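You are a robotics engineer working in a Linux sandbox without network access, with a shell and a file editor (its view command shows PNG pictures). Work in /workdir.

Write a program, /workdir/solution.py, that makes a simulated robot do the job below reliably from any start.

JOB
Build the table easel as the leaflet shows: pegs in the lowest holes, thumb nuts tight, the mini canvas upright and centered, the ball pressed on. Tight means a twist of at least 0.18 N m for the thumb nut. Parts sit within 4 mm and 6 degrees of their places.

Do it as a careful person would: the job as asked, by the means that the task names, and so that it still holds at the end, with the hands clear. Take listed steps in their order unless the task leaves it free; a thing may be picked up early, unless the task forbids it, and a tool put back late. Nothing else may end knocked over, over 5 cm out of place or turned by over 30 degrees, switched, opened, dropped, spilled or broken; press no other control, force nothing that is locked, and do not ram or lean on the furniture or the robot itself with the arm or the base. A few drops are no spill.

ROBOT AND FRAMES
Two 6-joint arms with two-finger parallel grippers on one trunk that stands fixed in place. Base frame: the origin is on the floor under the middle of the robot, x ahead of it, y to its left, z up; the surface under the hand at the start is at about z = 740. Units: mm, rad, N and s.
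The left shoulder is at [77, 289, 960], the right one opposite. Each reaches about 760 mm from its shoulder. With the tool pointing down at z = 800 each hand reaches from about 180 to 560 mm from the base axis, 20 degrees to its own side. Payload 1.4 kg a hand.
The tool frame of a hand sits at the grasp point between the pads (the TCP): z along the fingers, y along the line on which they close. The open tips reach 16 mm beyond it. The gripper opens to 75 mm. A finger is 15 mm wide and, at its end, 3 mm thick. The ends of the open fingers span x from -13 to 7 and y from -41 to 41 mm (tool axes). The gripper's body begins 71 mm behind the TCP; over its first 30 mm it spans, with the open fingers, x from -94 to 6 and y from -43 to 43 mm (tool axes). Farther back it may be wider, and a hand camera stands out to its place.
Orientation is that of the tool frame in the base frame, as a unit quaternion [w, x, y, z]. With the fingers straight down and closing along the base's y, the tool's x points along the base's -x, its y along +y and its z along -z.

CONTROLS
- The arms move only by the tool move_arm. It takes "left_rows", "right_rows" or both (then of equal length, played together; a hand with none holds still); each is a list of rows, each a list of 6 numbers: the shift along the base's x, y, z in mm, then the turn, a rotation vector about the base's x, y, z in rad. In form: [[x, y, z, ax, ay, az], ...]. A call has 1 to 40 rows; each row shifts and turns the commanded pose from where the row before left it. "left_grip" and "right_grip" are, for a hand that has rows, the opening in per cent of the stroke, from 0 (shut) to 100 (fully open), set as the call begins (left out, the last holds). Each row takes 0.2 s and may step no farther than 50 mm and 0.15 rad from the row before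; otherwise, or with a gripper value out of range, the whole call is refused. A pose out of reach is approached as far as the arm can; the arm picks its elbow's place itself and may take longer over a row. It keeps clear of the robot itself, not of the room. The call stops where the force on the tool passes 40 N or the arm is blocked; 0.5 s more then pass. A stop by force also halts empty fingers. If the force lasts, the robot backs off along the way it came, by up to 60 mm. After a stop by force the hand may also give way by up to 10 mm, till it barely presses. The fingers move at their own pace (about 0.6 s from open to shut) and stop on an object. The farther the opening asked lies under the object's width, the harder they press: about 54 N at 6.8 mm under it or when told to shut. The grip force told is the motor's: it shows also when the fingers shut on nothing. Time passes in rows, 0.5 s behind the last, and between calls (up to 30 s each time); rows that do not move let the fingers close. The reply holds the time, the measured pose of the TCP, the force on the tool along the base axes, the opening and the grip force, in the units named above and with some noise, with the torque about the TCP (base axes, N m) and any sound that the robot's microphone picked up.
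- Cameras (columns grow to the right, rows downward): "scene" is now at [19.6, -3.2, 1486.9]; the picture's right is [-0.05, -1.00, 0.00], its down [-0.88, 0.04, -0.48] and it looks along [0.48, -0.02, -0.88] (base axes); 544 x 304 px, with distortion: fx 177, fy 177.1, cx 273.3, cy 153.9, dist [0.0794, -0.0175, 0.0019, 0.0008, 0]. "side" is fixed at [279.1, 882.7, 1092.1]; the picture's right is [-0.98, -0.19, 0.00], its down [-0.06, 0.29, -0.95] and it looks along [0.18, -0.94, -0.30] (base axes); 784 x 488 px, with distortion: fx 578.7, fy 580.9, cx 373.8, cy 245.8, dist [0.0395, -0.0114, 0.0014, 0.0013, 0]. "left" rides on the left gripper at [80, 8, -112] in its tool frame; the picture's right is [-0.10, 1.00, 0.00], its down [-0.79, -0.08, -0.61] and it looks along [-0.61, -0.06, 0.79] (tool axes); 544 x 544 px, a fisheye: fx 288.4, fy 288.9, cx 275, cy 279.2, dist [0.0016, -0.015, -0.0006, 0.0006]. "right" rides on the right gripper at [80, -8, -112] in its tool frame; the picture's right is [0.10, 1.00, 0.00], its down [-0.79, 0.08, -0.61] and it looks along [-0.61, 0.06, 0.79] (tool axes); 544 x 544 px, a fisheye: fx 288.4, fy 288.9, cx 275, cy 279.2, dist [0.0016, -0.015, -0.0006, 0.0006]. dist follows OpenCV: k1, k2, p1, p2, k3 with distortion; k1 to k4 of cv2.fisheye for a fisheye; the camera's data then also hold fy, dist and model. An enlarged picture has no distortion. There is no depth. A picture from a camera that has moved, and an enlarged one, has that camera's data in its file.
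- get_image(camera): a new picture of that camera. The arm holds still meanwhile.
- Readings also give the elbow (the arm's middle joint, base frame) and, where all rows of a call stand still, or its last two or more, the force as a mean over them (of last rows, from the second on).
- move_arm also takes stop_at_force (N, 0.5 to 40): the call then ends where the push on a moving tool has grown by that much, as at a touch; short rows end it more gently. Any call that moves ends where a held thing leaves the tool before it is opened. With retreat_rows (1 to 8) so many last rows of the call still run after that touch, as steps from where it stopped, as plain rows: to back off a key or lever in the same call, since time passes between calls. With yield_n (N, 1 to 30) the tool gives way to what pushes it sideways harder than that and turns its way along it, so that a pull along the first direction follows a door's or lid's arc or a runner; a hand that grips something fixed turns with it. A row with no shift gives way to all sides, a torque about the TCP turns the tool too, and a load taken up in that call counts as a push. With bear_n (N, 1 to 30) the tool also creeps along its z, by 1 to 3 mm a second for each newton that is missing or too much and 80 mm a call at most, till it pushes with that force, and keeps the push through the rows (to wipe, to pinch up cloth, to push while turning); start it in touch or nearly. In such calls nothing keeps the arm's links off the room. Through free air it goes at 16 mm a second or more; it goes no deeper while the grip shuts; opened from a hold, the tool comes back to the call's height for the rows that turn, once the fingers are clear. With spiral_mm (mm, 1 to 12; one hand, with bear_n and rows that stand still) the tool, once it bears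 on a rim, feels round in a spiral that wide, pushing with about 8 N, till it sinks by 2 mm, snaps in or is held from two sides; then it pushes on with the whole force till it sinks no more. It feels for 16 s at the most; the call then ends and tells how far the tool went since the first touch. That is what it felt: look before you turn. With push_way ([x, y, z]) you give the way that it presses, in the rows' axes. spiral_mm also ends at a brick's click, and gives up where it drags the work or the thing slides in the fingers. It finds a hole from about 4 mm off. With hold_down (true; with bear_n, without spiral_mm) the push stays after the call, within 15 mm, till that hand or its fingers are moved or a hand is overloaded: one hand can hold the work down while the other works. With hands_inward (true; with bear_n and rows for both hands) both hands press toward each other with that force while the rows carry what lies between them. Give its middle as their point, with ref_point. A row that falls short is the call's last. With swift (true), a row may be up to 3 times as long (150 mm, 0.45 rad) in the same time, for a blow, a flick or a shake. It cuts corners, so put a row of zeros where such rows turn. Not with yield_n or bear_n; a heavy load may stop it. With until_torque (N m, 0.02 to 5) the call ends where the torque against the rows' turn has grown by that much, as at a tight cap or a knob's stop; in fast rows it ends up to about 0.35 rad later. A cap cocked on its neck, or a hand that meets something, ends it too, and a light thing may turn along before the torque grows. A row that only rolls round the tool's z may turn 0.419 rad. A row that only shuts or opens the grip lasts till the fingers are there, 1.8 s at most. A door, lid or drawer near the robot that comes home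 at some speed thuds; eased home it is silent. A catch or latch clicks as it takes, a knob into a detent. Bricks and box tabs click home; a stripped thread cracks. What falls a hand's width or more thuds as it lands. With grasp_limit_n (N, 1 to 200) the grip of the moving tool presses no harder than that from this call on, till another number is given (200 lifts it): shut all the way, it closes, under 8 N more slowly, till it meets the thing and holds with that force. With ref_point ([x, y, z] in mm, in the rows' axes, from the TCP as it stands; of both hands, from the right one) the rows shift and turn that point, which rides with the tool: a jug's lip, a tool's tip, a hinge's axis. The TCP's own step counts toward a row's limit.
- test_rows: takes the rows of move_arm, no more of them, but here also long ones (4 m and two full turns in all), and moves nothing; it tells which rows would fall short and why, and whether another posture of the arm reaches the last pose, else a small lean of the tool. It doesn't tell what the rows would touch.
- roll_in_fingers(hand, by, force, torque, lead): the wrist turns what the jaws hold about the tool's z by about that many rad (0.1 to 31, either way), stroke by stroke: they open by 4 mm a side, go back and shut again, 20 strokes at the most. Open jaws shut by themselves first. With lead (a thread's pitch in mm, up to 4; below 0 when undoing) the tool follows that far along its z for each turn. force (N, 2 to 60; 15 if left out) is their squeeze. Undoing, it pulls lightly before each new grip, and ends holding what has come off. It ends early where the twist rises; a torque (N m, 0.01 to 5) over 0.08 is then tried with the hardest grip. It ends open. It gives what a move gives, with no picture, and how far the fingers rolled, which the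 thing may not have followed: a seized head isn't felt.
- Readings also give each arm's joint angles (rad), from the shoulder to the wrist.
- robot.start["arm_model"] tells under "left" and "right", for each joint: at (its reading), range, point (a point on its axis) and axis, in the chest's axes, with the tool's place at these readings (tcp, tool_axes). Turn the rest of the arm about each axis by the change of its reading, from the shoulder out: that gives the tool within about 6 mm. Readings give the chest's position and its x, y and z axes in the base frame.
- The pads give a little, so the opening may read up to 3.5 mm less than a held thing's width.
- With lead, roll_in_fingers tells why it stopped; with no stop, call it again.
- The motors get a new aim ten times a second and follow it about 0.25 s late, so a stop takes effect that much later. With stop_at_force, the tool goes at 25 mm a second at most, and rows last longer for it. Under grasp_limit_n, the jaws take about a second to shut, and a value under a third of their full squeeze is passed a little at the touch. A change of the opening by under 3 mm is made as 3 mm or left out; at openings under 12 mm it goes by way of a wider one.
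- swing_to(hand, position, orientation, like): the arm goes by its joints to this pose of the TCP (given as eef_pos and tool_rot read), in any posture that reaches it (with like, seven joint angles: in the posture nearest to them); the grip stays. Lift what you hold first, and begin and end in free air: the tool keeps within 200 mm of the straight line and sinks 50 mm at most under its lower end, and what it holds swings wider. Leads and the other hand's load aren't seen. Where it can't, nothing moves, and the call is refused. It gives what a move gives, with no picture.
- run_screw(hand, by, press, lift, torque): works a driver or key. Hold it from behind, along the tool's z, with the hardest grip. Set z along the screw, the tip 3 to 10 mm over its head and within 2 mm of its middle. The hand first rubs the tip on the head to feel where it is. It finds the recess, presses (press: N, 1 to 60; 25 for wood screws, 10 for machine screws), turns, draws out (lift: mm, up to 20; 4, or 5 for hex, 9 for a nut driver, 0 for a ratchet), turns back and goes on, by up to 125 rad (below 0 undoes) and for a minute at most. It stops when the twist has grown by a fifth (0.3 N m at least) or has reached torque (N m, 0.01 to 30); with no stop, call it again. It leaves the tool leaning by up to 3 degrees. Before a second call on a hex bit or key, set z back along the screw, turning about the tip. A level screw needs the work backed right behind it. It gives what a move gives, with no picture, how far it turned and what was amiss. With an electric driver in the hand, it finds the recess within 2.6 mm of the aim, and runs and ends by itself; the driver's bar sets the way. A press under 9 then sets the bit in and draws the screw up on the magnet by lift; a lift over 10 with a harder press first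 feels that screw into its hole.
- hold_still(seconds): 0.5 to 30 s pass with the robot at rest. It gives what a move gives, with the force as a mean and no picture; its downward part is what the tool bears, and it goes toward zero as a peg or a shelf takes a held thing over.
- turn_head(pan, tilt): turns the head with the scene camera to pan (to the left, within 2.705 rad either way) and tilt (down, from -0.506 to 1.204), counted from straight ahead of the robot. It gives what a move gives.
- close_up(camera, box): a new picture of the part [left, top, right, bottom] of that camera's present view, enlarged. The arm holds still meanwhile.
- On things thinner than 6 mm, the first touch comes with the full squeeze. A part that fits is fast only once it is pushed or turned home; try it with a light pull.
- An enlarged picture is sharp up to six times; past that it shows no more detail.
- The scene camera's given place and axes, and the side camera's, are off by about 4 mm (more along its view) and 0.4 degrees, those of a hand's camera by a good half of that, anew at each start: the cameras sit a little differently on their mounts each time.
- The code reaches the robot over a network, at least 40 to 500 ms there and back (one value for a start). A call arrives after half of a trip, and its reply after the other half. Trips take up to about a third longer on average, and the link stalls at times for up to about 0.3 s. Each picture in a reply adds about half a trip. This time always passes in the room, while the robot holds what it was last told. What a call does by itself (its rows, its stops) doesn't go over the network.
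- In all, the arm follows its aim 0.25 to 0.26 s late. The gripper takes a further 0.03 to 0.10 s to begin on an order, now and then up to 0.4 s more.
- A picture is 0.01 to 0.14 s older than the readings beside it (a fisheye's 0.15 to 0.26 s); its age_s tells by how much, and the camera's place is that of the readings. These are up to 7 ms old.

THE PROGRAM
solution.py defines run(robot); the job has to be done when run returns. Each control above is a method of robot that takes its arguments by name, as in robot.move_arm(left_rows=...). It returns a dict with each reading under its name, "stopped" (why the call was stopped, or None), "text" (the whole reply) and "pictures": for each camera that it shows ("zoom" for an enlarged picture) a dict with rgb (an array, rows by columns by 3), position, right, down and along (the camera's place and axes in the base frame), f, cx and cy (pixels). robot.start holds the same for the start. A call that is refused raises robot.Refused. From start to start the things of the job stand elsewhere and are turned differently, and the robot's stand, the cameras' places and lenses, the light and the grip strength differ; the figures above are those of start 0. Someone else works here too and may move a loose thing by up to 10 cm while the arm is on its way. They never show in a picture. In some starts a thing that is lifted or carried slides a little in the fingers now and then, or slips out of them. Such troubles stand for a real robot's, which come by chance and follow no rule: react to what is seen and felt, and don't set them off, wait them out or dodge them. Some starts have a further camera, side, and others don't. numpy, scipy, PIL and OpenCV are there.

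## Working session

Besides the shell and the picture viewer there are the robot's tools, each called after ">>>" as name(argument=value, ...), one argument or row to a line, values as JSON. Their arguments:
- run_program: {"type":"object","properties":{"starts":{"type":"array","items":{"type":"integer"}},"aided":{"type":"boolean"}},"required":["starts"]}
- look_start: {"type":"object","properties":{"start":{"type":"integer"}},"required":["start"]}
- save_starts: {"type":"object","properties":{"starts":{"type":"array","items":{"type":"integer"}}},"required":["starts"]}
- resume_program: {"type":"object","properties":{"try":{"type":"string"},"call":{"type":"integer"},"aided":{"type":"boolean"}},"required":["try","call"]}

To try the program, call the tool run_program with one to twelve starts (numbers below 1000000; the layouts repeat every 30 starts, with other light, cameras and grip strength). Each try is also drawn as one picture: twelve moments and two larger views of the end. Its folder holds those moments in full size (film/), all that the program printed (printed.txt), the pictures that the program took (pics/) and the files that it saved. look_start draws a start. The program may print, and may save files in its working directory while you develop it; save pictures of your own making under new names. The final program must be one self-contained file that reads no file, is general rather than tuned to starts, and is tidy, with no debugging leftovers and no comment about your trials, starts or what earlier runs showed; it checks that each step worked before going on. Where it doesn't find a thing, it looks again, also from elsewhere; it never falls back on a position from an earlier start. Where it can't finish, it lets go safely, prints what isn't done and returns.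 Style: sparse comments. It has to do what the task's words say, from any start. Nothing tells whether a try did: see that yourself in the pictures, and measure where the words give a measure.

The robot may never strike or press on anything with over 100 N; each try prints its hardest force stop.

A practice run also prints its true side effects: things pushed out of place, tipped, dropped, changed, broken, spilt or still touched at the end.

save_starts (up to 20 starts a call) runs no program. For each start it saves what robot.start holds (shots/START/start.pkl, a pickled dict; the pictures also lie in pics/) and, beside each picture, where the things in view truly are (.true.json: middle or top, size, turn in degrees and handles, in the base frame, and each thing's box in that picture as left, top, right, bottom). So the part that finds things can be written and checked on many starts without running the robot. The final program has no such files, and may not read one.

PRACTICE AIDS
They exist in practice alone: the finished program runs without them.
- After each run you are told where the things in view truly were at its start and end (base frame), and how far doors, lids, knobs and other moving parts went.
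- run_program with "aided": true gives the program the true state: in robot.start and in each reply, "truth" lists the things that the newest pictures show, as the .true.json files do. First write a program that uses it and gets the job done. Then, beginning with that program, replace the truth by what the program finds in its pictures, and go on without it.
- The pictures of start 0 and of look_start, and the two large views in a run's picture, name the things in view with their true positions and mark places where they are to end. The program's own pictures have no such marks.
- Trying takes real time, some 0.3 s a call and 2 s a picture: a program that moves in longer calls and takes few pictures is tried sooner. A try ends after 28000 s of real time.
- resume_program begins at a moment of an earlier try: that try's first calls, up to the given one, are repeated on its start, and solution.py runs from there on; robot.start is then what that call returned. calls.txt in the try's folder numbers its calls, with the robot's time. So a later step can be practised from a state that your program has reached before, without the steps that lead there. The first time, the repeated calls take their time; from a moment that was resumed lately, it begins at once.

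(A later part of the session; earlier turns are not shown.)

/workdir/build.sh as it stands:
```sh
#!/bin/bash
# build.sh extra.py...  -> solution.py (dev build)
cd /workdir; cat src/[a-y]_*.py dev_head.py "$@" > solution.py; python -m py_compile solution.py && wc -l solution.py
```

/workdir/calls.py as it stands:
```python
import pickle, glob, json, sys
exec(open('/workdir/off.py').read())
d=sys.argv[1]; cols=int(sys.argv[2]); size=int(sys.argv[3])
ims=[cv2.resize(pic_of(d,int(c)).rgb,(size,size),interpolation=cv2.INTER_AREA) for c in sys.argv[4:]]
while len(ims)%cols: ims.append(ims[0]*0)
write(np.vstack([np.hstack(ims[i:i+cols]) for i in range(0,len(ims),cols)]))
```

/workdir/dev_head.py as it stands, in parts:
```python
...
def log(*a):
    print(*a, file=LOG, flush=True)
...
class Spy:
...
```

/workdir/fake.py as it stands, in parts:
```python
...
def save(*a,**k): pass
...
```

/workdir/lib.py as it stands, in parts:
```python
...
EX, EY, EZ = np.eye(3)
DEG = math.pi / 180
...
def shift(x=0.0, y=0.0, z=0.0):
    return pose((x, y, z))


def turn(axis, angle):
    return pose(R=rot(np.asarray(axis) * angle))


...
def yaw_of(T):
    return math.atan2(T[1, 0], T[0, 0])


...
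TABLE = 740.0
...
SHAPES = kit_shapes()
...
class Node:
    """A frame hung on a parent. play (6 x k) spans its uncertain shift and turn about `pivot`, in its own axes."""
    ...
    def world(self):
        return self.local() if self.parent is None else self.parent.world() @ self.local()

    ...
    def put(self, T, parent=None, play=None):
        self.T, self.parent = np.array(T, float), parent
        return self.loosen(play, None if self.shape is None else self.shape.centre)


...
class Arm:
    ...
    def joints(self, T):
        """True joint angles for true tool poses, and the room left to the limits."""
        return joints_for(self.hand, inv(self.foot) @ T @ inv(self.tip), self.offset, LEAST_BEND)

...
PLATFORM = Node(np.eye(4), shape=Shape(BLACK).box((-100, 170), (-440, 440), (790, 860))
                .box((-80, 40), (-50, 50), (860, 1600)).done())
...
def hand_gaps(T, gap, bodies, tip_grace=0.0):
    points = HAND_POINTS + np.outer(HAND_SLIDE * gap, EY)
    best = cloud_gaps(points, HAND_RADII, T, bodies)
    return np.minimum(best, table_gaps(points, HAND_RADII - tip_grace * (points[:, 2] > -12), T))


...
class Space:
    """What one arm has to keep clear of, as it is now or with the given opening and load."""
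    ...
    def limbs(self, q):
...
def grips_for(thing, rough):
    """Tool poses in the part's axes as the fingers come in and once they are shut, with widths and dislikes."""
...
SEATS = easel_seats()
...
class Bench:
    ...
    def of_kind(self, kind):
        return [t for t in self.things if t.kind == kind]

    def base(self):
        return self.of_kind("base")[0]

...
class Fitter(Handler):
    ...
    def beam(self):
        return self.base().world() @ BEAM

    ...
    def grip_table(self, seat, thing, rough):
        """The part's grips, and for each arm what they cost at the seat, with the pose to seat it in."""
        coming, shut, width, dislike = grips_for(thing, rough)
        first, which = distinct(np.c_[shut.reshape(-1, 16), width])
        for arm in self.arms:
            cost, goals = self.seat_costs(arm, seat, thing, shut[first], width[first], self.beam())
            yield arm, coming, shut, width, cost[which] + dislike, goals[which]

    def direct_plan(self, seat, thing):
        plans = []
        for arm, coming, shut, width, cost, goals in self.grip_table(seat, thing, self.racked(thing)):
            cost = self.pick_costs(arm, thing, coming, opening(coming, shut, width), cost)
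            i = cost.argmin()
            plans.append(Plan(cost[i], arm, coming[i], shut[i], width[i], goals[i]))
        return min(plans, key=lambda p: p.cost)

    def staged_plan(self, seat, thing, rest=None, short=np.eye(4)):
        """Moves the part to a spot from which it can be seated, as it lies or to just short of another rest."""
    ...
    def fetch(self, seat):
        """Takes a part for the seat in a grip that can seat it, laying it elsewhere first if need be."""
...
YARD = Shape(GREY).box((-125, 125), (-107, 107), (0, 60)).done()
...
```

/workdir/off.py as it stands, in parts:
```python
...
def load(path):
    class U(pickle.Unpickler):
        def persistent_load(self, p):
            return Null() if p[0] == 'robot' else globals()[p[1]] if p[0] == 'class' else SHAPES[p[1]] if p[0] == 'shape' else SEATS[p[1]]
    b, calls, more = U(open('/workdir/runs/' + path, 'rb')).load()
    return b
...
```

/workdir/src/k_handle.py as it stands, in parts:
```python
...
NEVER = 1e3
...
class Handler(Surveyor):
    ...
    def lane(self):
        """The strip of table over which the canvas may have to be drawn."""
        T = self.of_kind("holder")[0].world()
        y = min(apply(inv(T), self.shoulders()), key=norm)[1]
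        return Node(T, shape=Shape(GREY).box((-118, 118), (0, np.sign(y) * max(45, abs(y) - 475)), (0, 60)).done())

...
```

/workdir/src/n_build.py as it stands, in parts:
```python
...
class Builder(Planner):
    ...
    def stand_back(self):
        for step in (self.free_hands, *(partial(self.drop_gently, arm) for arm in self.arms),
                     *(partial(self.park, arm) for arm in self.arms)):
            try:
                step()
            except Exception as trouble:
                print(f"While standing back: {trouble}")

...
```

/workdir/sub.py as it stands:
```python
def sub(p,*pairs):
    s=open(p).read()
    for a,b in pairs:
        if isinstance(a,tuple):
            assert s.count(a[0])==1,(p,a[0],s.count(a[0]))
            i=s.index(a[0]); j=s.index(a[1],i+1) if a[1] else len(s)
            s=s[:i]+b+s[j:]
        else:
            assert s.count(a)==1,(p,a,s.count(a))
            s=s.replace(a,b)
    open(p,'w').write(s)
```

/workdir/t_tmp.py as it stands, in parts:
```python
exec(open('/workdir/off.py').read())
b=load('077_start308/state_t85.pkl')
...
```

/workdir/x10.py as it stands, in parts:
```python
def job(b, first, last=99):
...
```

```bash
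cd /workdir && cat off.py && ls runs/088_start339 | head -40 && grep -n "SITE\|DIRECT\|STAGED" runs/088_start339/log.txt | cut -c1-150 | head -14; sed -n 1,100p src/k_handle.py; sed -n '/def seat_costs/,/^    def /p' src/l_mate.py; cat mk*.sh 2>/dev/null | head
```

```text
exec(open('/workdir/fake.py').read())
from PIL import Image
class Null:
    calls=0
    class Refused(Exception): pass
def save(*a,**k): pass
def load(path):
    class U(pickle.Unpickler):
        def persistent_load(self, p):
            return Null() if p[0] == 'robot' else globals()[p[1]] if p[0] == 'class' else SHAPES[p[1]] if p[0] == 'shape' else SEATS[p[1]]
    b, calls, more = U(open('/workdir/runs/' + path, 'rb')).load()
    return b
def pic_of(d,call):
    calls=[l.split() for l in open(f'/workdir/runs/{d}/calls.txt')]
    pc=[int(c[0]) for c in calls if c[3] in('close_up','get_image')]
    pics=sorted([p for p in glob.glob(f'/workdir/runs/{d}/pics/*.png') if not p.split('/')[-1].startswith('000_')],key=lambda p:int(p.split('/')[-1].split('_')[0]))
    p=dict(zip(pc[len(pc)-len(pics):],pics))[call]
    j=json.load(open(p[:-4]+'.json')); j['rgb']=np.array(Image.open(p).convert('RGB'))
    return View(j)
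def write(*ims): cv2.imwrite('/workdir/tmp/a.png',np.hstack(ims)[...,::-1])
calls.txt
film
film.png
log.txt
pics
printed.txt
solution.py
state_-2.pkl
state_-3.pkl
state_0.pkl
state_0h100.pkl
state_1.pkl
state_10.pkl
state_10h735.pkl
state_11.pkl
state_11h777.pkl
state_12.pkl
state_13.pkl
state_14.pkl
state_15.pkl
state_16.pkl
state_17.pkl
state_1h137.pkl
state_2.pkl
state_2h194.pkl
state_3.pkl
state_3h245.pkl
state_4.pkl
state_4h291.pkl
state_5.pkl
state_5h335.pkl
state_6.pkl
state_6h422.pkl
state_7.pkl
state_7h518.pkl
state_8.pkl
state_8h609.pkl
state_9.pkl
state_9h687.pkl
state_p.pkl
134:SITE [391.5 125.  740. ] 180.0 29.93779638853769
153:DIRECT upright left 0.82 [[0.0, -1.0, 0.0, 0.0], [-0.13, 0.0, 0.99, -10.65], [-0.99, -0.0, -0.13, 73.4]]
181:DIRECT upright left 1.11 [[-0.0, 1.0, 0.0, 0.0], [0.26, 0.0, 0.97, -11.01], [0.97, 0.0, -0.26, 74.95]]
213:DIRECT peg left 5.71 [[0.0, 1.0, 0.0, -0.0], [0.0, -0.0, 1.0, -10.96], [1.0, 0.0, -0.0, 3.0]]
214:STAGED False ('left', np.float64(2.8), array([396.55, 369.81, 747.04]))
222:DIRECT peg left 2.06 [[-0.0, 1.0, 0.0, -0.0], [-0.13, -0.0, 0.99, -11.6], [0.99, -0.0, 0.13, 1.47]]
250:DIRECT peg left 1000.0 [[0.0, -1.0, 0.0, -0.0], [0.71, 0.0, 0.71, -10.51], [-0.71, -0.0, 0.71, -7.51]]
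251:STAGED False ('right', np.float64(3.57), array([ 453.78, -173.01,  747.04]))
259:DIRECT peg right 1.93 [[0.0, 1.0, 0.0, -0.0], [0.0, -0.0, 1.0, -10.96], [1.0, 0.0, -0.0, 3.0]]
313:DIRECT ledge right 2.65 [[0.87, 0.0, -0.5, 4.0], [0.0, -1.0, 0.0, 0.0], [-0.5, -0.0, -0.87, 18.93]]
344:DIRECT rail left 1.39 [[0.92, 0.0, -0.38, 4.59], [0.0, -1.0, 0.0, 0.0], [-0.38, -0.0, -0.92, 19.08]]
394:DIRECT nut right 3.15 [[-0.77, -0.26, 0.59, -5.44], [-0.21, 0.97, 0.16, -1.46], [-0.61, -0.0, -0.79, 18.35]]
479:DIRECT nut left 2.36 [[-0.69, 0.5, 0.53, -4.88], [0.4, 0.87, -0.3, 2.82], [-0.61, 0.0, -0.79, 18.35]]
563:DIRECT mast left 3.0 [[-0.0, 1.0, 0.0, 0.0], [0.26, 0.0, 0.97, -13.01], [0.97, 0.0, -0.26, 188.49]]


# ---------------------------------------------------------------- taking and putting down

NEVER = 1e3
HOVER = 50.0
SMALL = ("peg", "nut", "clamp", "ball")


def strain(value, ample, least):
    """A cost that grows as a margin shrinks from ample to least."""
    return np.where(value < least, NEVER, 4 * (np.maximum(0, ample - value) / (ample - least)) ** 2)


def skew_of(coming, shut):
    return np.arccos(np.clip((coming[..., :3, 1] * shut[..., :3, 1]).sum(-1), -1, 1))


def opening(coming, shut, width):
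    return np.minimum(75.0, width + 15 + 8 * np.round(5 * skew_of(coming, shut)))


def holds(arm):
    return abs(arm.gap + 1 - arm.held.width) < 3.5


class Plan:
    def __init__(self, cost, arm, coming, shut, width, goal):
        self.cost, self.arm, self.coming, self.shut, self.width, self.goal = cost, arm, coming, shut, width, goal
        self.gap = float(opening(coming, shut, width))


class Handler(Surveyor):
    def reach_cost(self, arm, T):
        """The cost of runs of tool poses (last axis but two) for the arm's joints."""
        q, room = arm.joints(T)
        jump = np.abs(np.diff(q, axis=-2)).max((-1, -2)) > 0.9
        return strain(room.min(-1), 0.25, 0.03) + NEVER * jump

    def room_cost(self, arm, T, gaps, bodies, least=1):
        """The cost of runs of tool poses for what they pass close to."""
        cost = np.zeros(len(T))
        for gap in np.unique(gaps):
            runs = T[gaps == gap]
            flat = runs.reshape(-1, 4, 4)
            clear = np.minimum(hand_gaps(flat, gap, bodies + [PLATFORM], 5),
                               Space(arm, None, bodies, gap).limbs(arm.joints(flat)[0]) + 4)
            cost[gaps == gap] = strain(clear.reshape(len(runs), -1).min(1), 7, least)
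        return cost

    def approach(self, T, heights=(0, 20, HOVER)):
        """Tool poses on the way down to grips T."""
        away = -0.6 * T[..., :3, 2] + 0.4 * EZ
        return np.stack([moved(T, away * s) for s in heights], -3)

    def pick_costs(self, arm, thing, coming, gaps, cost, bodies=None):
        """What grips cost for taking a part; those that can't beat the best found count as impossible."""
        T, found = thing.world(), np.full(len(cost), NEVER)
        runs = self.approach(T @ coming)
        cost = cost + self.reach_cost(arm, runs)
        for failed in self.failed_grips:
            d = gap_between(failed, runs[:, 0])
            cost += 5 * ((norm(d[:, :3], axis=1) < 25) & (norm(d[:, 3:], axis=1) < 0.4))
        bodies = [t for t in bodies or self.things if t is not thing] + self.fixtures
        itself = Node(T, shape=SHAPES["stretcher" if thing.kind == "canvas" else thing.kind])
        order = np.argsort(cost)[:(cost < NEVER).sum()]
        for k in np.split(order, range(120, len(order), 120)):
            if not k.size or found.min() < cost[k[0]] + 1:
                break
            found[k] = cost[k] + self.room_cost(arm, runs[k], gaps[k], bodies)
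            wide = gaps[k].min() if thing.kind == "base" else 75
            found[k] += strain(hand_gaps(runs[k, 0], wide, [itself], NEVER), 4, 0)
            for step, beyond in ((1, 20), (2, HOVER)):
                sight_line = np.linspace(arm.lens.T[:3, 3], beyond * EZ, 16)
                found[k] += 7 * (cloud_gaps(sight_line, np.zeros(16), runs[k, step], bodies + [PLATFORM]) < 2)
        return found

    def taking_cost(self, thing, bodies=None):
        coming, shut, width, dislike = grips_for(thing, True)
        return min(self.pick_costs(arm, thing, coming, opening(coming, shut, width), dislike, bodies).min()
                   for arm in self.arms)

    def spots(self, thing, T=None):
        """Free places on the table and how cramped they are, with the part lying as it does now or as at T."""
        T = laid_flat(thing.kind, thing.world() if T is None else T)
        T = moved(T, -apply(T, thing.shape.centre) * (1, 1, 0))
        bodies = [t for t in self.things if t is not thing] + self.fixtures + self.reserved
        spots, clear = np.zeros((0, 4, 4)), np.zeros(0)
        for _ in range(12):
            places = self.rng.uniform((self.edge + 30, -450, 0), (600, 560, 2 * math.pi), (600, 3))
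            more = np.array([shift(x, y) @ turn(EZ, a) @ T for x, y, a in places])
            covered = apply(more, CLOUDS[thing.kind][::4])
            border = np.c_[covered[..., :2].min(1) - (self.edge, self.ends[0]), self.ends[1] - covered[..., 1].max(1)]
            more = more[border.min(1) > (70 if thing.kind in ("peg", "ball") else 10)]
            gaps = part_gaps(thing.kind, more, bodies, table=False)
            spots, clear = np.concatenate([spots, more[gaps > 10]]), np.r_[clear, gaps[gaps > 10]]
            if len(spots) > 200:
                break
        if not len(spots):
            raise Trouble(f"there is no room to put the {thing.kind} down")
```

```bash
cd /workdir && cat fake.py; grep -n "def seat_costs" -A16 src/*.py; sed -n 100,112p src/k_handle.py | head -3; grep -n "def transfer_plan" -A34 src/k_handle.py; cat > t_ledge.py <<'E'
exec(open('/workdir/off.py').read())
import time
b = load('088_start339/state_3.pkl')
print([ (t.kind, t.world()[:3,3].round(), round(yaw_of(t.world())/DEG)) for t in b.things])
seat = SEATS[4]
led = b.of_kind('ledge')[0]
b.base().put(shift(410,192,TABLE) @ turn(EZ, -161*DEG))
b.site = b.base().world(); b.reserved = [Node(b.site, shape=YARD), b.lane()]
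for name, T in (('start', led.world()), ('end', shift(432,535,TABLE) @ turn(EZ,-84*DEG))):
    led.put(T)
    for arm, coming, shut, width, cost, goals in b.grip_table(seat, led, False):
        print(name, arm.hand, 'seat costs', np.sort(cost)[:8].round(1), (cost < NEVER).sum(), len(cost))
    t=time.time(); p = b.direct_plan(seat, led); print('direct', p.arm.hand, p.cost, time.time()-t)
    for _ in range(2):
        t=time.time(); p = b.staged_plan(seat, led); print('staged', p and (p.arm.hand, p.cost, p.goal[:3,3], yaw_of(p.goal)/DEG), time.time()-t)
E
python t_ledge.py
```

```text
exec(open('/workdir/lib.py').read())
import pickle,glob,json,sys,time
_src=open('/workdir/dev_head.py').read(); exec(_src[_src.index('NAMES='):_src.index('def aided')])
np.set_printoptions(precision=2,suppress=True,linewidth=200)
def layout(s):
    out={}
    for k in range(s%30,150,30):
        for p in glob.glob(f'/workdir/shots/{k}/pics/*.true.json'):
            for t in json.load(open(p))['things']:
                if t['name'] in NAMES and not any(o['name']==t['name'] and norm(np.subtract(o['centre'],t['centre']))<8 for o in out.values()): out[len(out)]=t
    out=list(out.values())
    if not any(t['name']=='canvas holder' for t in out):
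        c=[t for t in out if t['name']=='mini canvas'][0]; out.append(dict(name='canvas holder',centre=[*c['centre'][:2],755],yaw=c['yaw'],tilt=0,size=[220,70,30]))
    return out
VERB=[False]
def save(*a,**k): pass
def log(*a):
    if VERB[0]: print(*a)
def show(*a): pass
class FakeRobot:
    class Refused(Exception): pass
    def __init__(self,s):
        self.start=pickle.load(open(f'/workdir/shots/{s}/start.pkl','rb')); self.r={k:v for k,v in self.start.items() if k!='pictures'}; self.r['stopped']=None; self.r['text']=''
        self.T={h:from_reading(self.start[h+'_eef_pos'],self.start[h+'_tool_rot']) for h in SIDE}; self.t=0
    def move_arm(self,**kw):
        for h in SIDE:
            for row in kw.get(h+'_rows',[]): self.T[h]=stepped(self.T[h],np.array(row)); self.t+=.2
            if h+'_grip' in kw: self.r[h+'_finger_gap']=kw[h+'_grip']*.75
            q=Rotation.from_matrix(self.T[h][:3,:3]).as_quat(); self.r[h+"_joint angles"]=np.insert(joints_for(h,self.T[h])[0],2,0); self.r[h+'_eef_pos']=self.T[h][:3,3]; self.r[h+'_tool_rot']=[q[3],*q[:3]]
        self.t+=.8
        return dict(self.r)
def fake(s,cls,seed=0):
    b=cls(FakeRobot(s)); rng=np.random.default_rng(seed*100+s)
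    b.things=[new_thing(NAMES[t['name']],truth_pose(t),1,1) for t in layout(s)]
    x=b.of_kind('block')[0].T[0,3]+340; b.edge=x-435
    b.fixtures=[Node(np.eye(4),shape=Shape(WHITE).solid([(x+40+a,y,z) for y in (-400,300) for a,z in ((0,740),(150,1010),(250,740))]).done())]
    b.ends=[-470,700]
    for a in b.arms:
        a.x=np.clip(rng.normal(size=24),-1.6,1.6)*(seed>0); a.foot,a.tip,a.offset,a.sag=a._unpack(a.x); a._locate(); a.follow([PARKED+a.offset])
    return b
src/k_handle.py:384:    def seat_costs(self, arm, seat, thing, shut, width, beam, least=1):
src/k_handle.py-385-        """For each grip, the cost of the best of the seat's poses, and that pose."""
src/k_handle.py-386-        runs, grip, which = seat.runs(shut, width)
src/k_handle.py-387-        cost = self.reach_cost(arm, beam @ runs)
src/k_handle.py-388-        k = cost < NEVER
src/k_handle.py-389-        bodies = [t for t in self.things if t is not thing] + self.fixtures
src/k_handle.py-390-        cost[k] += self.room_cost(arm, beam @ runs[k], np.minimum(75, width[grip[k]] + 10), bodies, least)
src/k_handle.py-391-        return cost[which].min(1), seat.poses[cost[which].argmin(1)]
            raise Trouble(f"there is no room to put the {thing.kind} down")
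        return spots, strain(clear, FAR, 10) / 2

365:    def transfer_plan(self, thing, spots, spot_costs):
366-        """The best grip that takes a part from where it lies to one of the spots."""
367-        grips = grips_for(thing, True)
368-        usable = clears_table(spots[0] @ grips[1]) & (np.abs((spots[0] @ grips[1])[:, 2, 1]) < 0.31)
369-        if not usable.any():
370-            return None
371-        coming, shut, width, dislike = (values[usable] for values in grips)
372-        bodies, plans = [t for t in self.things if t is not thing] + self.fixtures, []
373-        for arm in self.arms:
374-            runs = self.approach(spots[:, None] @ shut)
375-            there = self.reach_cost(arm, runs) + spot_costs[:, None]
376-            at_best = self.pick_costs(arm, thing, coming, opening(coming, shut, width), dislike + there.min(0))
377-            total = at_best - there.min(0) + there
378-            s, g = np.unravel_index(np.argsort(total, axis=None)[:150], total.shape)
379-            s, g = s[total[s, g] < NEVER / 2], g[total[s, g] < NEVER / 2]
380-            cost = total[s, g] + self.room_cost(arm, runs[s, g], np.minimum(75, width[g] + 13), bodies)
381-            plans += [Plan(c, arm, coming[j], shut[j], width[j], spots[i]) for c, i, j in zip(cost, s, g) if c < NEVER]
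382-        return min(plans, key=lambda p: p.cost, default=None)
383-
384-    def seat_costs(self, arm, seat, thing, shut, width, beam, least=1):
385-        """For each grip, the cost of the best of the seat's poses, and that pose."""
386-        runs, grip, which = seat.runs(shut, width)
387-        cost = self.reach_cost(arm, beam @ runs)
388-        k = cost < NEVER
389-        bodies = [t for t in self.things if t is not thing] + self.fixtures
390-        cost[k] += self.room_cost(arm, beam @ runs[k], np.minimum(75, width[grip[k]] + 10), bodies, least)
391-        return cost[which].min(1), seat.poses[cost[which].argmin(1)]
[('base', array([394., 123., 740.]), -179), ('ledge', array([ 561., -305.,  740.]), 164), ('rail', array([436., -71., 740.]), 178), ('clamp', array([ 363., -249.,  740.]), -110), ('upright', array([329., 149., 761.]), -180), ('upright', array([459., 151., 762.]), -179), ('mast', array([333., 693., 746.]), -180), ('nut', array([652., -69., 740.]), -1), ('nut', array([633., 193., 740.]), -7), ('ball', array([650., 246., 740.]), 7), ('peg', array([459., 165., 806.]), -179), ('peg', array([ 602., -170.,  747.]), -94), ('block', array([ 361., -148.,  740.]), 90), ('holder', array([684., 512., 740.]), -119), ('canvas', array([683., 512., 746.]), -119)]
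start left seat costs [   2.1 1000.  1000.  1000.1 1000.1 1000.1 1000.1 1000.3] 1 110
start right seat costs [1000.  1000.  1000.1 1000.1 1000.1 1000.1 1000.3 1000.3] 0 110
direct left 1000.0 0.054268598556518555
staged ('right', np.float64(2.825027070012971), array([532.52,  19.95, 740.  ]), -179.853769581279) 0.700110912322998
staged ('right', np.float64(3.21716183556168), array([475.81,  16.01, 740.  ]), -177.92621602125203) 0.6373834609985352
end left seat costs [   2.1 1000.  1000.  1000.1 1000.1 1000.1 1000.1 1000.3] 1 110
end right seat costs [1000.  1000.  1000.1 1000.1 1000.1 1000.1 1000.3 1000.3] 0 110
direct left 2.0931206746454674 0.05055570602416992
staged ('left', np.float64(2.0931206746454674), array([441.74, 527.69, 740.  ]), -84.80399729826419) 0.6629023551940918
staged ('left', np.float64(2.0931206746454674), array([474.86, 500.19, 740.  ]), -79.11637047619541) 0.6222183704376221
```

```bash
cd /workdir && cat > t_ledge.py <<'E'
exec(open('/workdir/off.py').read())
b = load('088_start339/state_3.pkl')
seat = SEATS[4]
led = b.of_kind('ledge')[0]
b.base().put(shift(410,192,TABLE) @ turn(EZ, -161*DEG))
b.site = b.base().world(); b.reserved = [Node(b.site, shape=YARD), b.lane()]
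led.put(shift(432,535,TABLE) @ turn(EZ,-84*DEG))
coming, shut, width, dislike = grips_for(led, False)
runs, grip, which = seat.runs(shut, width)
bodies = [t for t in b.things if t is not led] + b.fixtures
for arm in b.arms:
    T = b.beam() @ runs
    q, room = arm.joints(T)
    jump = np.abs(np.diff(q, axis=-2)).max((-1, -2))
    for i in np.flatnonzero(room.min(-1) > -0.05):
        g = grip[i]
        hg = hand_gaps(T[i], 66, bodies + [PLATFORM], 5).min(); lg = Space(arm, None, bodies, 66).limbs(q[i]).min()
        own = hand_gaps((led.world() @ coming[g])[None], 75, [Node(led.world(), shape=SHAPES['ledge'])], NEVER)[0]
        print(arm.hand, shut[g][:3,3].round(0), shut[g][:3,2].round(2), shut[g][:3,1].round(0), 'room %.2f jump %.2f hand %.1f limbs %.1f own %.1f' % (room[i].min(), jump[i], hg, lg, own))
E
python t_ledge.py | cut -c1-140; grep -n "def joints_for" -A42 src/b_kin.py | head -60
```

```text
left [94.  0. 19.] [-0.5   0.   -0.87] [0. 1. 0.] room -0.04 jump 0.14 hand 10.3 limbs 52.9 own 9.1
left [-84.   0.  18.] [-0.71  0.   -0.71] [ 0. -1. -0.] room 0.87 jump 0.11 hand -12.4 limbs 30.2 own -0.2
left [-38.   0.  18.] [-0.71  0.   -0.71] [ 0. -1. -0.] room 0.85 jump 0.12 hand -1.5 limbs 2.7 own -0.2
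left [ 6.  0. 18.] [-0.71  0.   -0.71] [ 0. -1. -0.] room 0.77 jump 0.12 hand -11.4 limbs 5.7 own 9.1
left [50.  0. 18.] [-0.71  0.   -0.71] [ 0. -1. -0.] room 0.67 jump 0.13 hand -11.1 limbs 35.9 own 9.1
left [96.  0. 18.] [-0.71  0.   -0.71] [ 0. -1. -0.] room 0.59 jump 0.14 hand -13.6 limbs 77.5 own 9.1
left [-85.   0.  18.] [-0.61  0.   -0.79] [ 0. -1. -0.] room 0.65 jump 0.11 hand -13.8 limbs 24.9 own 9.3
left [-39.   0.  18.] [-0.61  0.   -0.79] [ 0. -1. -0.] room 0.66 jump 0.11 hand -5.1 limbs 20.7 own 9.3
left [ 5.  0. 18.] [-0.61  0.   -0.79] [ 0. -1. -0.] room 0.63 jump 0.12 hand -6.3 limbs 12.2 own 9.3
left [49.  0. 18.] [-0.61  0.   -0.79] [ 0. -1. -0.] room 0.58 jump 0.12 hand -9.0 limbs 27.2 own 9.3
left [95.  0. 18.] [-0.61  0.   -0.79] [ 0. -1. -0.] room 0.50 jump 0.13 hand -5.7 limbs 88.0 own 9.3
left [-86.   0.  19.] [-0.5   0.   -0.87] [ 0. -1. -0.] room 0.43 jump 0.12 hand -12.1 limbs 21.8 own 9.8
left [-40.   0.  19.] [-0.5   0.   -0.87] [ 0. -1. -0.] room 0.47 jump 0.11 hand -5.0 limbs 40.3 own 9.8
left [ 4.  0. 19.] [-0.5   0.   -0.87] [ 0. -1. -0.] room 0.47 jump 0.11 hand 3.2 limbs 20.7 own 9.8
left [48.  0. 19.] [-0.5   0.   -0.87] [ 0. -1. -0.] room 0.45 jump 0.12 hand -8.9 limbs 23.3 own 9.8
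left [94.  0. 19.] [-0.5   0.   -0.87] [ 0. -1. -0.] room 0.40 jump 0.12 hand -4.1 limbs 95.8 own 9.8
left [-87.   0.  19.] [-0.38  0.   -0.92] [ 0. -1. -0.] room 0.20 jump 0.15 hand -11.3 limbs 24.4 own 9.8
left [-41.   0.  19.] [-0.38  0.   -0.92] [ 0. -1. -0.] room 0.28 jump 0.12 hand -11.6 limbs 35.9 own 9.8
left [ 3.  0. 19.] [-0.38  0.   -0.92] [ 0. -1. -0.] room 0.31 jump 0.11 hand 0.0 limbs 32.4 own 9.8
left [47.  0. 19.] [-0.38  0.   -0.92] [ 0. -1. -0.] room 0.32 jump 0.11 hand -12.5 limbs 25.0 own 9.8
left [93.  0. 19.] [-0.38  0.   -0.92] [ 0. -1. -0.] room 0.29 jump 0.12 hand -9.4 limbs 38.0 own 9.8
left [-42.   0.  20.] [-0.26  0.   -0.97] [ 0. -1. -0.] room 0.09 jump 0.14 hand -8.7 limbs 28.3 own 9.8
left [ 2.  0. 20.] [-0.26  0.   -0.97] [ 0. -1. -0.] room 0.16 jump 0.12 hand -6.6 limbs 40.5 own 9.8
left [46.  0. 20.] [-0.26  0.   -0.97] [ 0. -1. -0.] room 0.19 jump 0.11 hand -13.3 limbs 27.8 own 9.8
left [92.  0. 20.] [-0.26  0.   -0.97] [ 0. -1. -0.] room 0.19 jump 0.11 hand -9.9 limbs 29.7 own 9.8
left [ 1.  0. 20.] [-0.13  0.   -0.99] [ 0. -1. -0.] room -0.01 jump 0.14 hand -13.2 limbs 32.1 own 9.8
left [45.  0. 20.] [-0.13  0.   -0.99] [ 0. -1. -0.] room 0.06 jump 0.12 hand -5.9 limbs 34.4 own 9.8
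left [91.  0. 20.] [-0.13  0.   -0.99] [ 0. -1. -0.] room 0.09 jump 0.11 hand -13.3 limbs 25.8 own 9.8
left [90.  0. 20.] [ 0.  0. -1.] [ 0. -1. -0.] room -0.01 jump 0.11 hand -9.1 limbs 22.7 own 9.8
right [ 6.  0. 18.] [-0.71  0.   -0.71] [ 0. -1. -0.] room 0.32 jump 0.09 hand -11.4 limbs 5.8 own 9.1
right [50.  0. 18.] [-0.71  0.   -0.71] [ 0. -1. -0.] room 0.71 jump 0.09 hand -11.1 limbs 36.6 own 9.1
right [96.  0. 18.] [-0.71  0.   -0.71] [ 0. -1. -0.] room 1.03 jump 0.09 hand -13.6 limbs 36.5 own 9.1
right [ 5.  0. 18.] [-0.61  0.   -0.79] [ 0. -1. -0.] room -0.03 jump 0.11 hand -6.3 limbs 12.0 own 9.3
right [49.  0. 18.] [-0.61  0.   -0.79] [ 0. -1. -0.] room 0.37 jump 0.10 hand -9.0 limbs 27.7 own 9.3
right [95.  0. 18.] [-0.61  0.   -0.79] [ 0. -1. -0.] room 0.75 jump 0.09 hand -5.7 limbs 41.6 own 9.3
right [48.  0. 19.] [-0.5   0.   -0.87] [ 0. -1. -0.] room 0.03 jump 0.15 hand -8.9 limbs 23.5 own 9.8
right [94.  0. 19.] [-0.5   0.   -0.87] [ 0. -1. -0.] room 0.43 jump 0.10 hand -4.1 limbs 48.0 own 9.8
right [93.  0. 19.] [-0.38  0.   -0.92] [ 0. -1. -0.] room 0.11 jump 0.13 hand -9.4 limbs 38.6 own 9.8
39:def joints_for(hand, T, offset=0.0, least_bend=0.0):
40-    """Elbow-up joint angles for a tool pose (or a stack), and the room (rad) left to the nearest limit."""
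41-    s = SIDE[hand]
42-    x, z = T[..., :3, 0], T[..., :3, 2]
43-    w = T[..., :3, 3] - HAND * z - CRANK * x - (60.0, 300.0 * s, 960.0)
44-    az = np.arctan2(w[..., 1], w[..., 0])
45-
46-    def in_arm_plane(v):
47-        return (v[..., 0] * np.cos(az) + v[..., 1] * np.sin(az), v[..., 1] * np.cos(az) - v[..., 0] * np.sin(az),
48-                v[..., 2])
49-
50-    (z_out, z_side, z_up), (x_out, x_side, x_up) = in_arm_plane(z), in_arm_plane(x)
51-    tilt, pitch = np.arcsin(np.clip(z_side, -1, 1)), np.arctan2(z_out, z_up) % (2 * math.pi)
52-    sin, cos = np.sin(pitch), np.cos(pitch)
53-    r, h = np.hypot(w[..., 0], w[..., 1]) - 20 - WRIST * sin, w[..., 2] - WRIST * cos
54-    span = np.hypot(r, h)
55-    bend = np.arccos(np.clip((span ** 2 - UPPER ** 2 - FORE ** 2) / (2 * UPPER * FORE), -1, math.cos(least_bend)))
56-    q2 = np.arctan2(r, h) - np.arctan2(FORE * np.sin(bend), UPPER + FORE * np.cos(bend))
57-    q3 = bend + FORE_BEND
58-    roll = np.arctan2(np.cos(tilt) * x_side - z_side * (sin * x_out + cos * x_up), cos * x_out - sin * x_up)
59-    q = np.stack([-s * az, q2, q3, pitch - q2 - q3, math.pi / 2 + s * tilt, -s * roll], -1)
60-    room = np.minimum(q - offset - Q_LOW, Q_HIGH - q + offset).min(-1)
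61-    return q, np.minimum(room, (UPPER + FORE - 7 - span) / 72)
```

```bash
cd /workdir && python calls.py 090_start2019 6 260 $(awk '$1>470 && $1<620 && ($4=="close_up"||$4=="get_image"){print $1}' runs/090_start2019/calls.txt | head -30 | tr '\n' ' ') 2>&1 | tail -2; awk '$1>470 && $1<560' runs/090_start2019/calls.txt | awk '{printf "%s:%s:%s ", $1,$2,substr($4,1,1)}'
```

```text
471:1024.6:c 472:1025.0:c 473:1033.6:m 474:1033.8:g 475:1036.0:m 476:1036.2:g 477:1038.5:m 478:1040.2:m 479:1042.0:m 480:1042.2:g 481:1049.0:m 482:1049.3:g 483:1050.6:m 484:1052.4:m 485:1053.3:m 486:1055.1:m 487:1056.9:m 488:1059.2:m 489:1063.5:m 490:1063.7:g 491:1065.9:m 492:1066.1:g 493:1068.4:m 494:1070.1:m 495:1071.9:m 496:1072.1:g 497:1081.1:m 498:1084.7:m 499:1085.0:g 500:1086.3:m 501:1088.1:m 502:1089.0:m 503:1090.8:m 504:1092.5:m 505:1094.7:m 506:1098.9:m 507:1099.1:g 508:1101.2:m 509:1101.5:g 510:1103.7:m 511:1105.5:m 512:1107.2:m 513:1107.5:g 514:1116.6:m 515:1119.0:m 516:1119.2:g 517:1120.6:m 518:1122.3:m 519:1123.3:m 520:1125.0:m 521:1126.6:m 522:1128.8:m 523:1132.8:m 524:1133.1:g 525:1135.2:m 526:1135.5:g 527:1137.8:m 528:1139.5:m 529:1141.3:m 530:1141.5:g 531:1148.9:m 532:1149.2:g 533:1150.5:m 534:1152.3:m 535:1153.2:m 536:1154.8:m 537:1156.5:m 538:1158.9:m 539:1160.9:m 540:1162.3:m 541:1166.6:m 542:1166.9:c 543:1167.2:c 544:1167.6:c 545:1168.0:c 546:1176.3:m 547:1176.6:g 548:1178.7:m 549:1179.0:g 550:1181.3:m 551:1183.1:m 552:1184.8:m 553:1185.1:g 554:1194.1:m 555:1197.6:m 556:1197.9:g 557:1199.2:m 558:1201.0:m 559:1202.0:m 
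```

View /workdir/tmp/a.png

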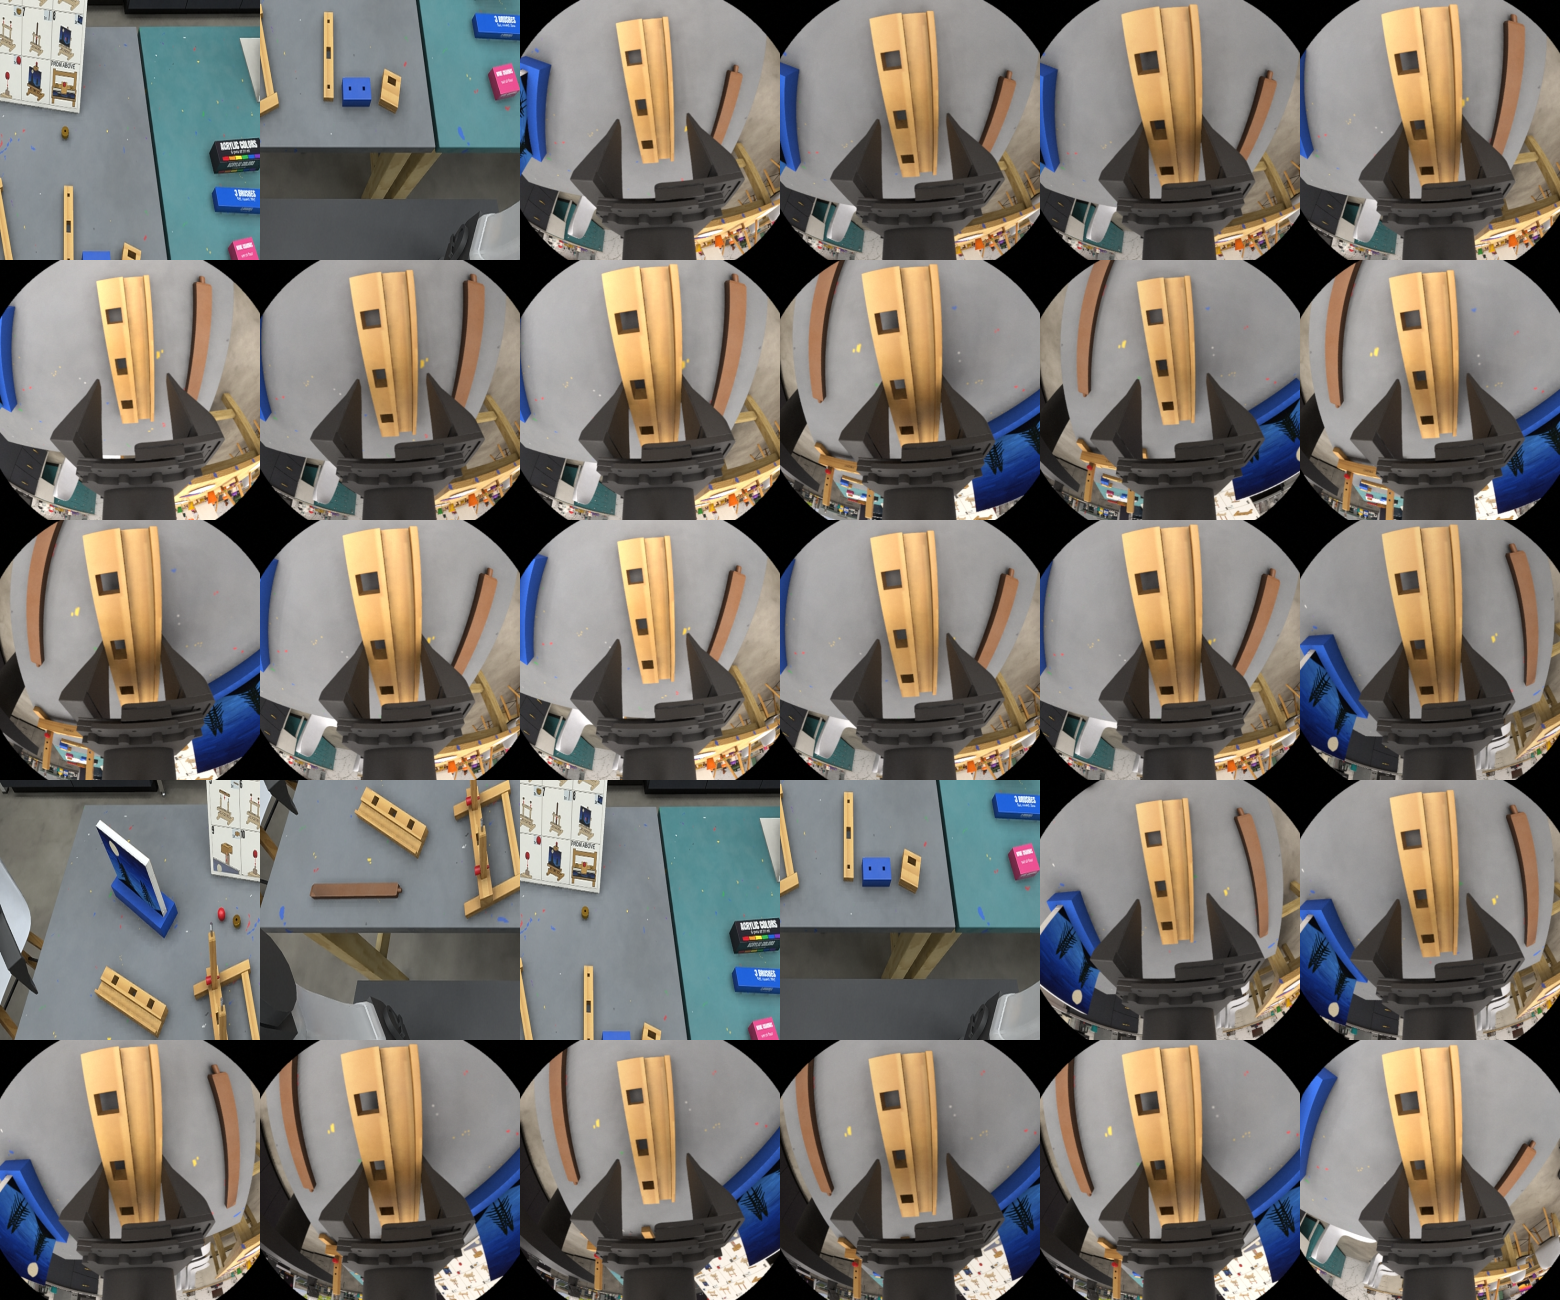

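```bash
cd /workdir && grep -n "def put_down" -A22 src/k_handle.py; grep -n "def let_go" -A16 src/k_handle.py; grep -n "failed_grips" src/*.py; cat xall.py | head -40; cat x10.py | head -20
```

```text
353:    def put_down(self, arm, T):
354-        thing = arm.held
355-        self.go(arm, arm.joints(moved(T, 25 * EZ) @ inv(thing.local()))[0])
356-        if self.find_hold(arm):
357-            arm.slide(moved(T, 6 * EZ) @ inv(thing.local()), rest=0, trust=0.4)
358-        else:
359-            self.mistrust(thing)
360-        arm.slide(moved(T, -1 * EZ) @ inv(thing.local()), 3, stop_at_force=12, trust=0)
361-        log("put", arm.stopped, arm.force, gap_between(T, thing.world()) / MM_DEG)
362-        self.let_go(arm).put(T, play=lying_play(T, 3, 3))
363-        self.withdraw(arm)
364-
365-    def transfer_plan(self, thing, spots, spot_costs):
366-        """The best grip that takes a part from where it lies to one of the spots."""
367-        grips = grips_for(thing, True)
368-        usable = clears_table(spots[0] @ grips[1]) & (np.abs((spots[0] @ grips[1])[:, 2, 1]) < 0.31)
369-        if not usable.any():
370-            return None
371-        coming, shut, width, dislike = (values[usable] for values in grips)
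372-        bodies, plans = [t for t in self.things if t is not thing] + self.fixtures, []
373-        for arm in self.arms:
374-            runs = self.approach(spots[:, None] @ shut)
375-            there = self.reach_cost(arm, runs) + spot_costs[:, None]
334:    def let_go(self, arm, parent=None, push=np.zeros(3)):
335-        """Takes the strain off the arm, but for a push, and opens in two steps so that nothing is sent rolling."""
336-        thing, T, width = arm.held, arm.held.world(), arm.gap
337-        arm.slide(moved(arm.T, push), rest=0, trust=0)
338-        for more in (5, 13):
339-            arm.set_gap(min(75, width + more))
340-        arm.held = None
341-        return thing.put(T if parent is None else inv(parent.world()) @ T, parent)
342-
343-    def mistrust(self, thing):
344-        thing.fallen = True
345-        self.dropped.add(thing.kind)
346-
347-    def lose(self, thing):
348-        """Gives up a part that has fallen; the canvas may well be standing there, so the arms go on avoiding it."""
349-        self.mistrust(thing.put(thing.world()))
350-        if thing.kind != "canvas":
src/j_bench.py:26:        self.robot, self.things, self.fixtures, self.reserved, self.failed_grips = robot, [], [], [], []
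src/k_handle.py:61:        for failed in self.failed_grips:
src/k_handle.py:173:        self.failed_grips.append(thing.world() @ plan.coming)
src/k_handle.py:191:            self.failed_grips.pop()
def run(robot):
    job(Builder(Spy(robot)), -4)
def job(b, first, last=99):
    t0 = time.time()
    try:
        for n, (name, step, attempts) in list(enumerate(b.building() + b.tidying() + b.checking(), -4))[first + 4:last + 5]:
            b.persist(step, attempts); save('p' if n == -2 else f'{n + 1}', b)
            log('CLOCK', n, name.split()[-1], round(time.time() - t0), round(time.process_time()), *[judge(b, k).lstrip('abcdefghijklmnopqrstuvwxyz') for k in range(min(n + 1, 12))])
        log('DONE', round(time.time() - t0), round(time.process_time()))
    except Exception:
        log('FAILED', traceback.format_exc())
    b.stand_back()
    log('VERDICT', *[judge(b, n, n == 0) for n in range(12)])
```

```bash
cd /workdir && sed -i 's/b.persist(step, attempts)/b.persist(name, step, attempts)/' x10.py && cat > xled.py <<'E'
def run(robot):
    b = Builder(Spy(robot))
    job(b, -4, 3, False)
    try: b.fetch(SEATS[4])
    except Exception: log('FAILED', traceback.format_exc())
    save('end', b)
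E
python - <<'E'
from sub import sub
sub('/workdir/x10.py', ("def job(b, first, last=99):", "def job(b, first, last=99, back=True):"), ("    b.stand_back()\n", "    if not back: return\n    b.stand_back()\n"))
E
./build.sh x10.py xled.py
```

```text
3212 solution.py
```

>>> run_program(
  starts=[2019,2016],
  aided=true,
)

```text
start 2019: the program ran to its end; ended at 639 s after 274 calls; force stops 0; side effects: kit easel ledge is still touched; picture: runs/091_start2019/film.png
truly, at the start (base frame, mm): easel base middle [402.0, 237.0, 764.0], turned -124.0 degrees; easel upright middle [498.0, 482.0, 748.0], turned -1.0 degrees; ledge peg middle [312.0, -65.0, 747.0], turned 113.0 degrees; easel upright middle [407.0, 483.0, 748.0], turned 9.0 degrees; ledge peg middle [618.0, -171.0, 747.0], turned -94.0 degrees; canvas ledge middle [430.0, 24.0, 750.0], turned -167.0 degrees; cross rail middle [435.0, -72.0, 748.0], turned 178.0 degrees; easel mast middle [329.0, 561.0, 746.0], turned 1.0 degrees; mini canvas middle [678.0, 510.0, 821.0], turned -118.0 degrees; canvas clamp middle [363.0, -250.0, 753.0], turned -109.0 degrees; thumb nut middle [629.0, 191.0, 747.0], turned -11.0 degrees; thumb nut middle [650.0, -69.0, 747.0], turned -12.0 degrees; mast ball middle [645.0, 244.0, 751.0], turned 34.0 degrees; wine charm box middle [380.0, -590.0, 753.0], turned -82.0 degrees; peg holder middle [360.0, -150.0, 755.0], turned -90.0 degrees; varnish jar middle [380.0, -690.0, 760.0], turned -90.0 degrees
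truly, at the end (base frame, mm): easel base middle [411.0, 193.0, 764.0], turned -161.0 degrees; easel upright middle [347.0, 181.0, 848.0], turned 19.0 degrees; ledge peg middle [465.0, 236.0, 803.0], turned -169.0 degrees; easel upright middle [469.0, 224.0, 848.0], turned 19.0 degrees; ledge peg middle [343.0, 193.0, 803.0], turned 171.0 degrees; canvas ledge middle [429.0, 25.0, 769.0], turned -167.0 degrees; cross rail middle [435.0, -72.0, 748.0], turned 178.0 degrees; easel mast middle [329.0, 561.0, 746.0], turned 1.0 degrees; mini canvas middle [678.0, 510.0, 821.0], turned -118.0 degrees; canvas clamp middle [363.0, -250.0, 753.0], turned -109.0 degrees; thumb nut middle [629.0, 191.0, 747.0], turned -11.0 degrees; thumb nut middle [650.0, -69.0, 747.0], turned -12.0 degrees; mast ball middle [645.0, 244.0, 751.0], turned 34.0 degrees; peg holder middle [360.0, -150.0, 755.0], turned -90.0 degrees; wine charm box middle [380.0, -590.0, 753.0], turned -82.0 degrees; varnish jar middle [380.0, -690.0, 760.0], turned -90.0 degrees
While fitting the peg: the peg isn't where it was. Trying again.

start 2016: the program ran to its end; ended at 707 s after 278 calls; force stops 0; side effects: kit easel ledge is still touched; picture: runs/091_start2016/film.png
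truly, at the start (base frame, mm): easel base middle [547.0, 183.0, 764.0], turned 2.0 degrees; easel upright middle [468.0, 400.0, 748.0], turned 5.0 degrees; ledge peg middle [367.0, 24.0, 747.0], turned 24.0 degrees; easel upright middle [515.0, 436.0, 748.0], turned 0.0 degrees; ledge peg middle [493.0, -357.0, 747.0], turned -157.0 degrees; canvas ledge middle [523.0, 4.0, 750.0], turned -1.0 degrees; cross rail middle [538.0, -120.0, 748.0], turned -6.0 degrees; easel mast middle [397.0, 387.0, 746.0], turned -3.0 degrees; mini canvas middle [614.0, 456.0, 821.0], turned -71.0 degrees; canvas clamp middle [665.0, -205.0, 753.0], turned -130.0 degrees; thumb nut middle [589.0, -60.0, 747.0], turned 115.0 degrees; thumb nut middle [684.0, -13.0, 747.0], turned -173.0 degrees; mast ball middle [358.0, -62.0, 751.0], turned 40.0 degrees; wine charm box middle [430.0, -640.0, 753.0], turned -82.0 degrees; peg holder middle [410.0, -200.0, 755.0], turned -90.0 degrees; varnish jar middle [430.0, -740.0, 760.0], turned -90.0 degrees
truly, at the end (base frame, mm): easel base middle [464.0, 151.0, 764.0], turned 28.0 degrees; easel upright middle [411.0, 112.0, 848.0], turned 28.0 degrees; ledge peg middle [417.0, 101.0, 803.0], turned 31.0 degrees; easel upright middle [525.0, 174.0, 848.0], turned 28.0 degrees; ledge peg middle [532.0, 163.0, 803.0], turned 36.0 degrees; canvas ledge middle [523.0, -7.0, 768.0], turned 28.0 degrees; cross rail middle [538.0, -120.0, 748.0], turned -6.0 degrees; easel mast middle [397.0, 387.0, 746.0], turned -3.0 degrees; mini canvas middle [614.0, 456.0, 821.0], turned -71.0 degrees; canvas clamp middle [665.0, -205.0, 753.0], turned -130.0 degrees; thumb nut middle [589.0, -60.0, 747.0], turned 115.0 degrees; thumb nut middle [684.0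, -13.0, 747.0], turned -173.0 degrees; mast ball middle [358.0, -62.0, 751.0], turned 40.0 degrees; peg holder middle [410.0, -200.0, 755.0], turned -90.0 degrees; leaflet middle [856.0, 4.0, 873.0], turned -90.0 degrees; wine charm box middle [430.0, -640.0, 753.0], turned -82.0 degrees
While setting the base down: the ledge isn't where it was. Trying again.
```

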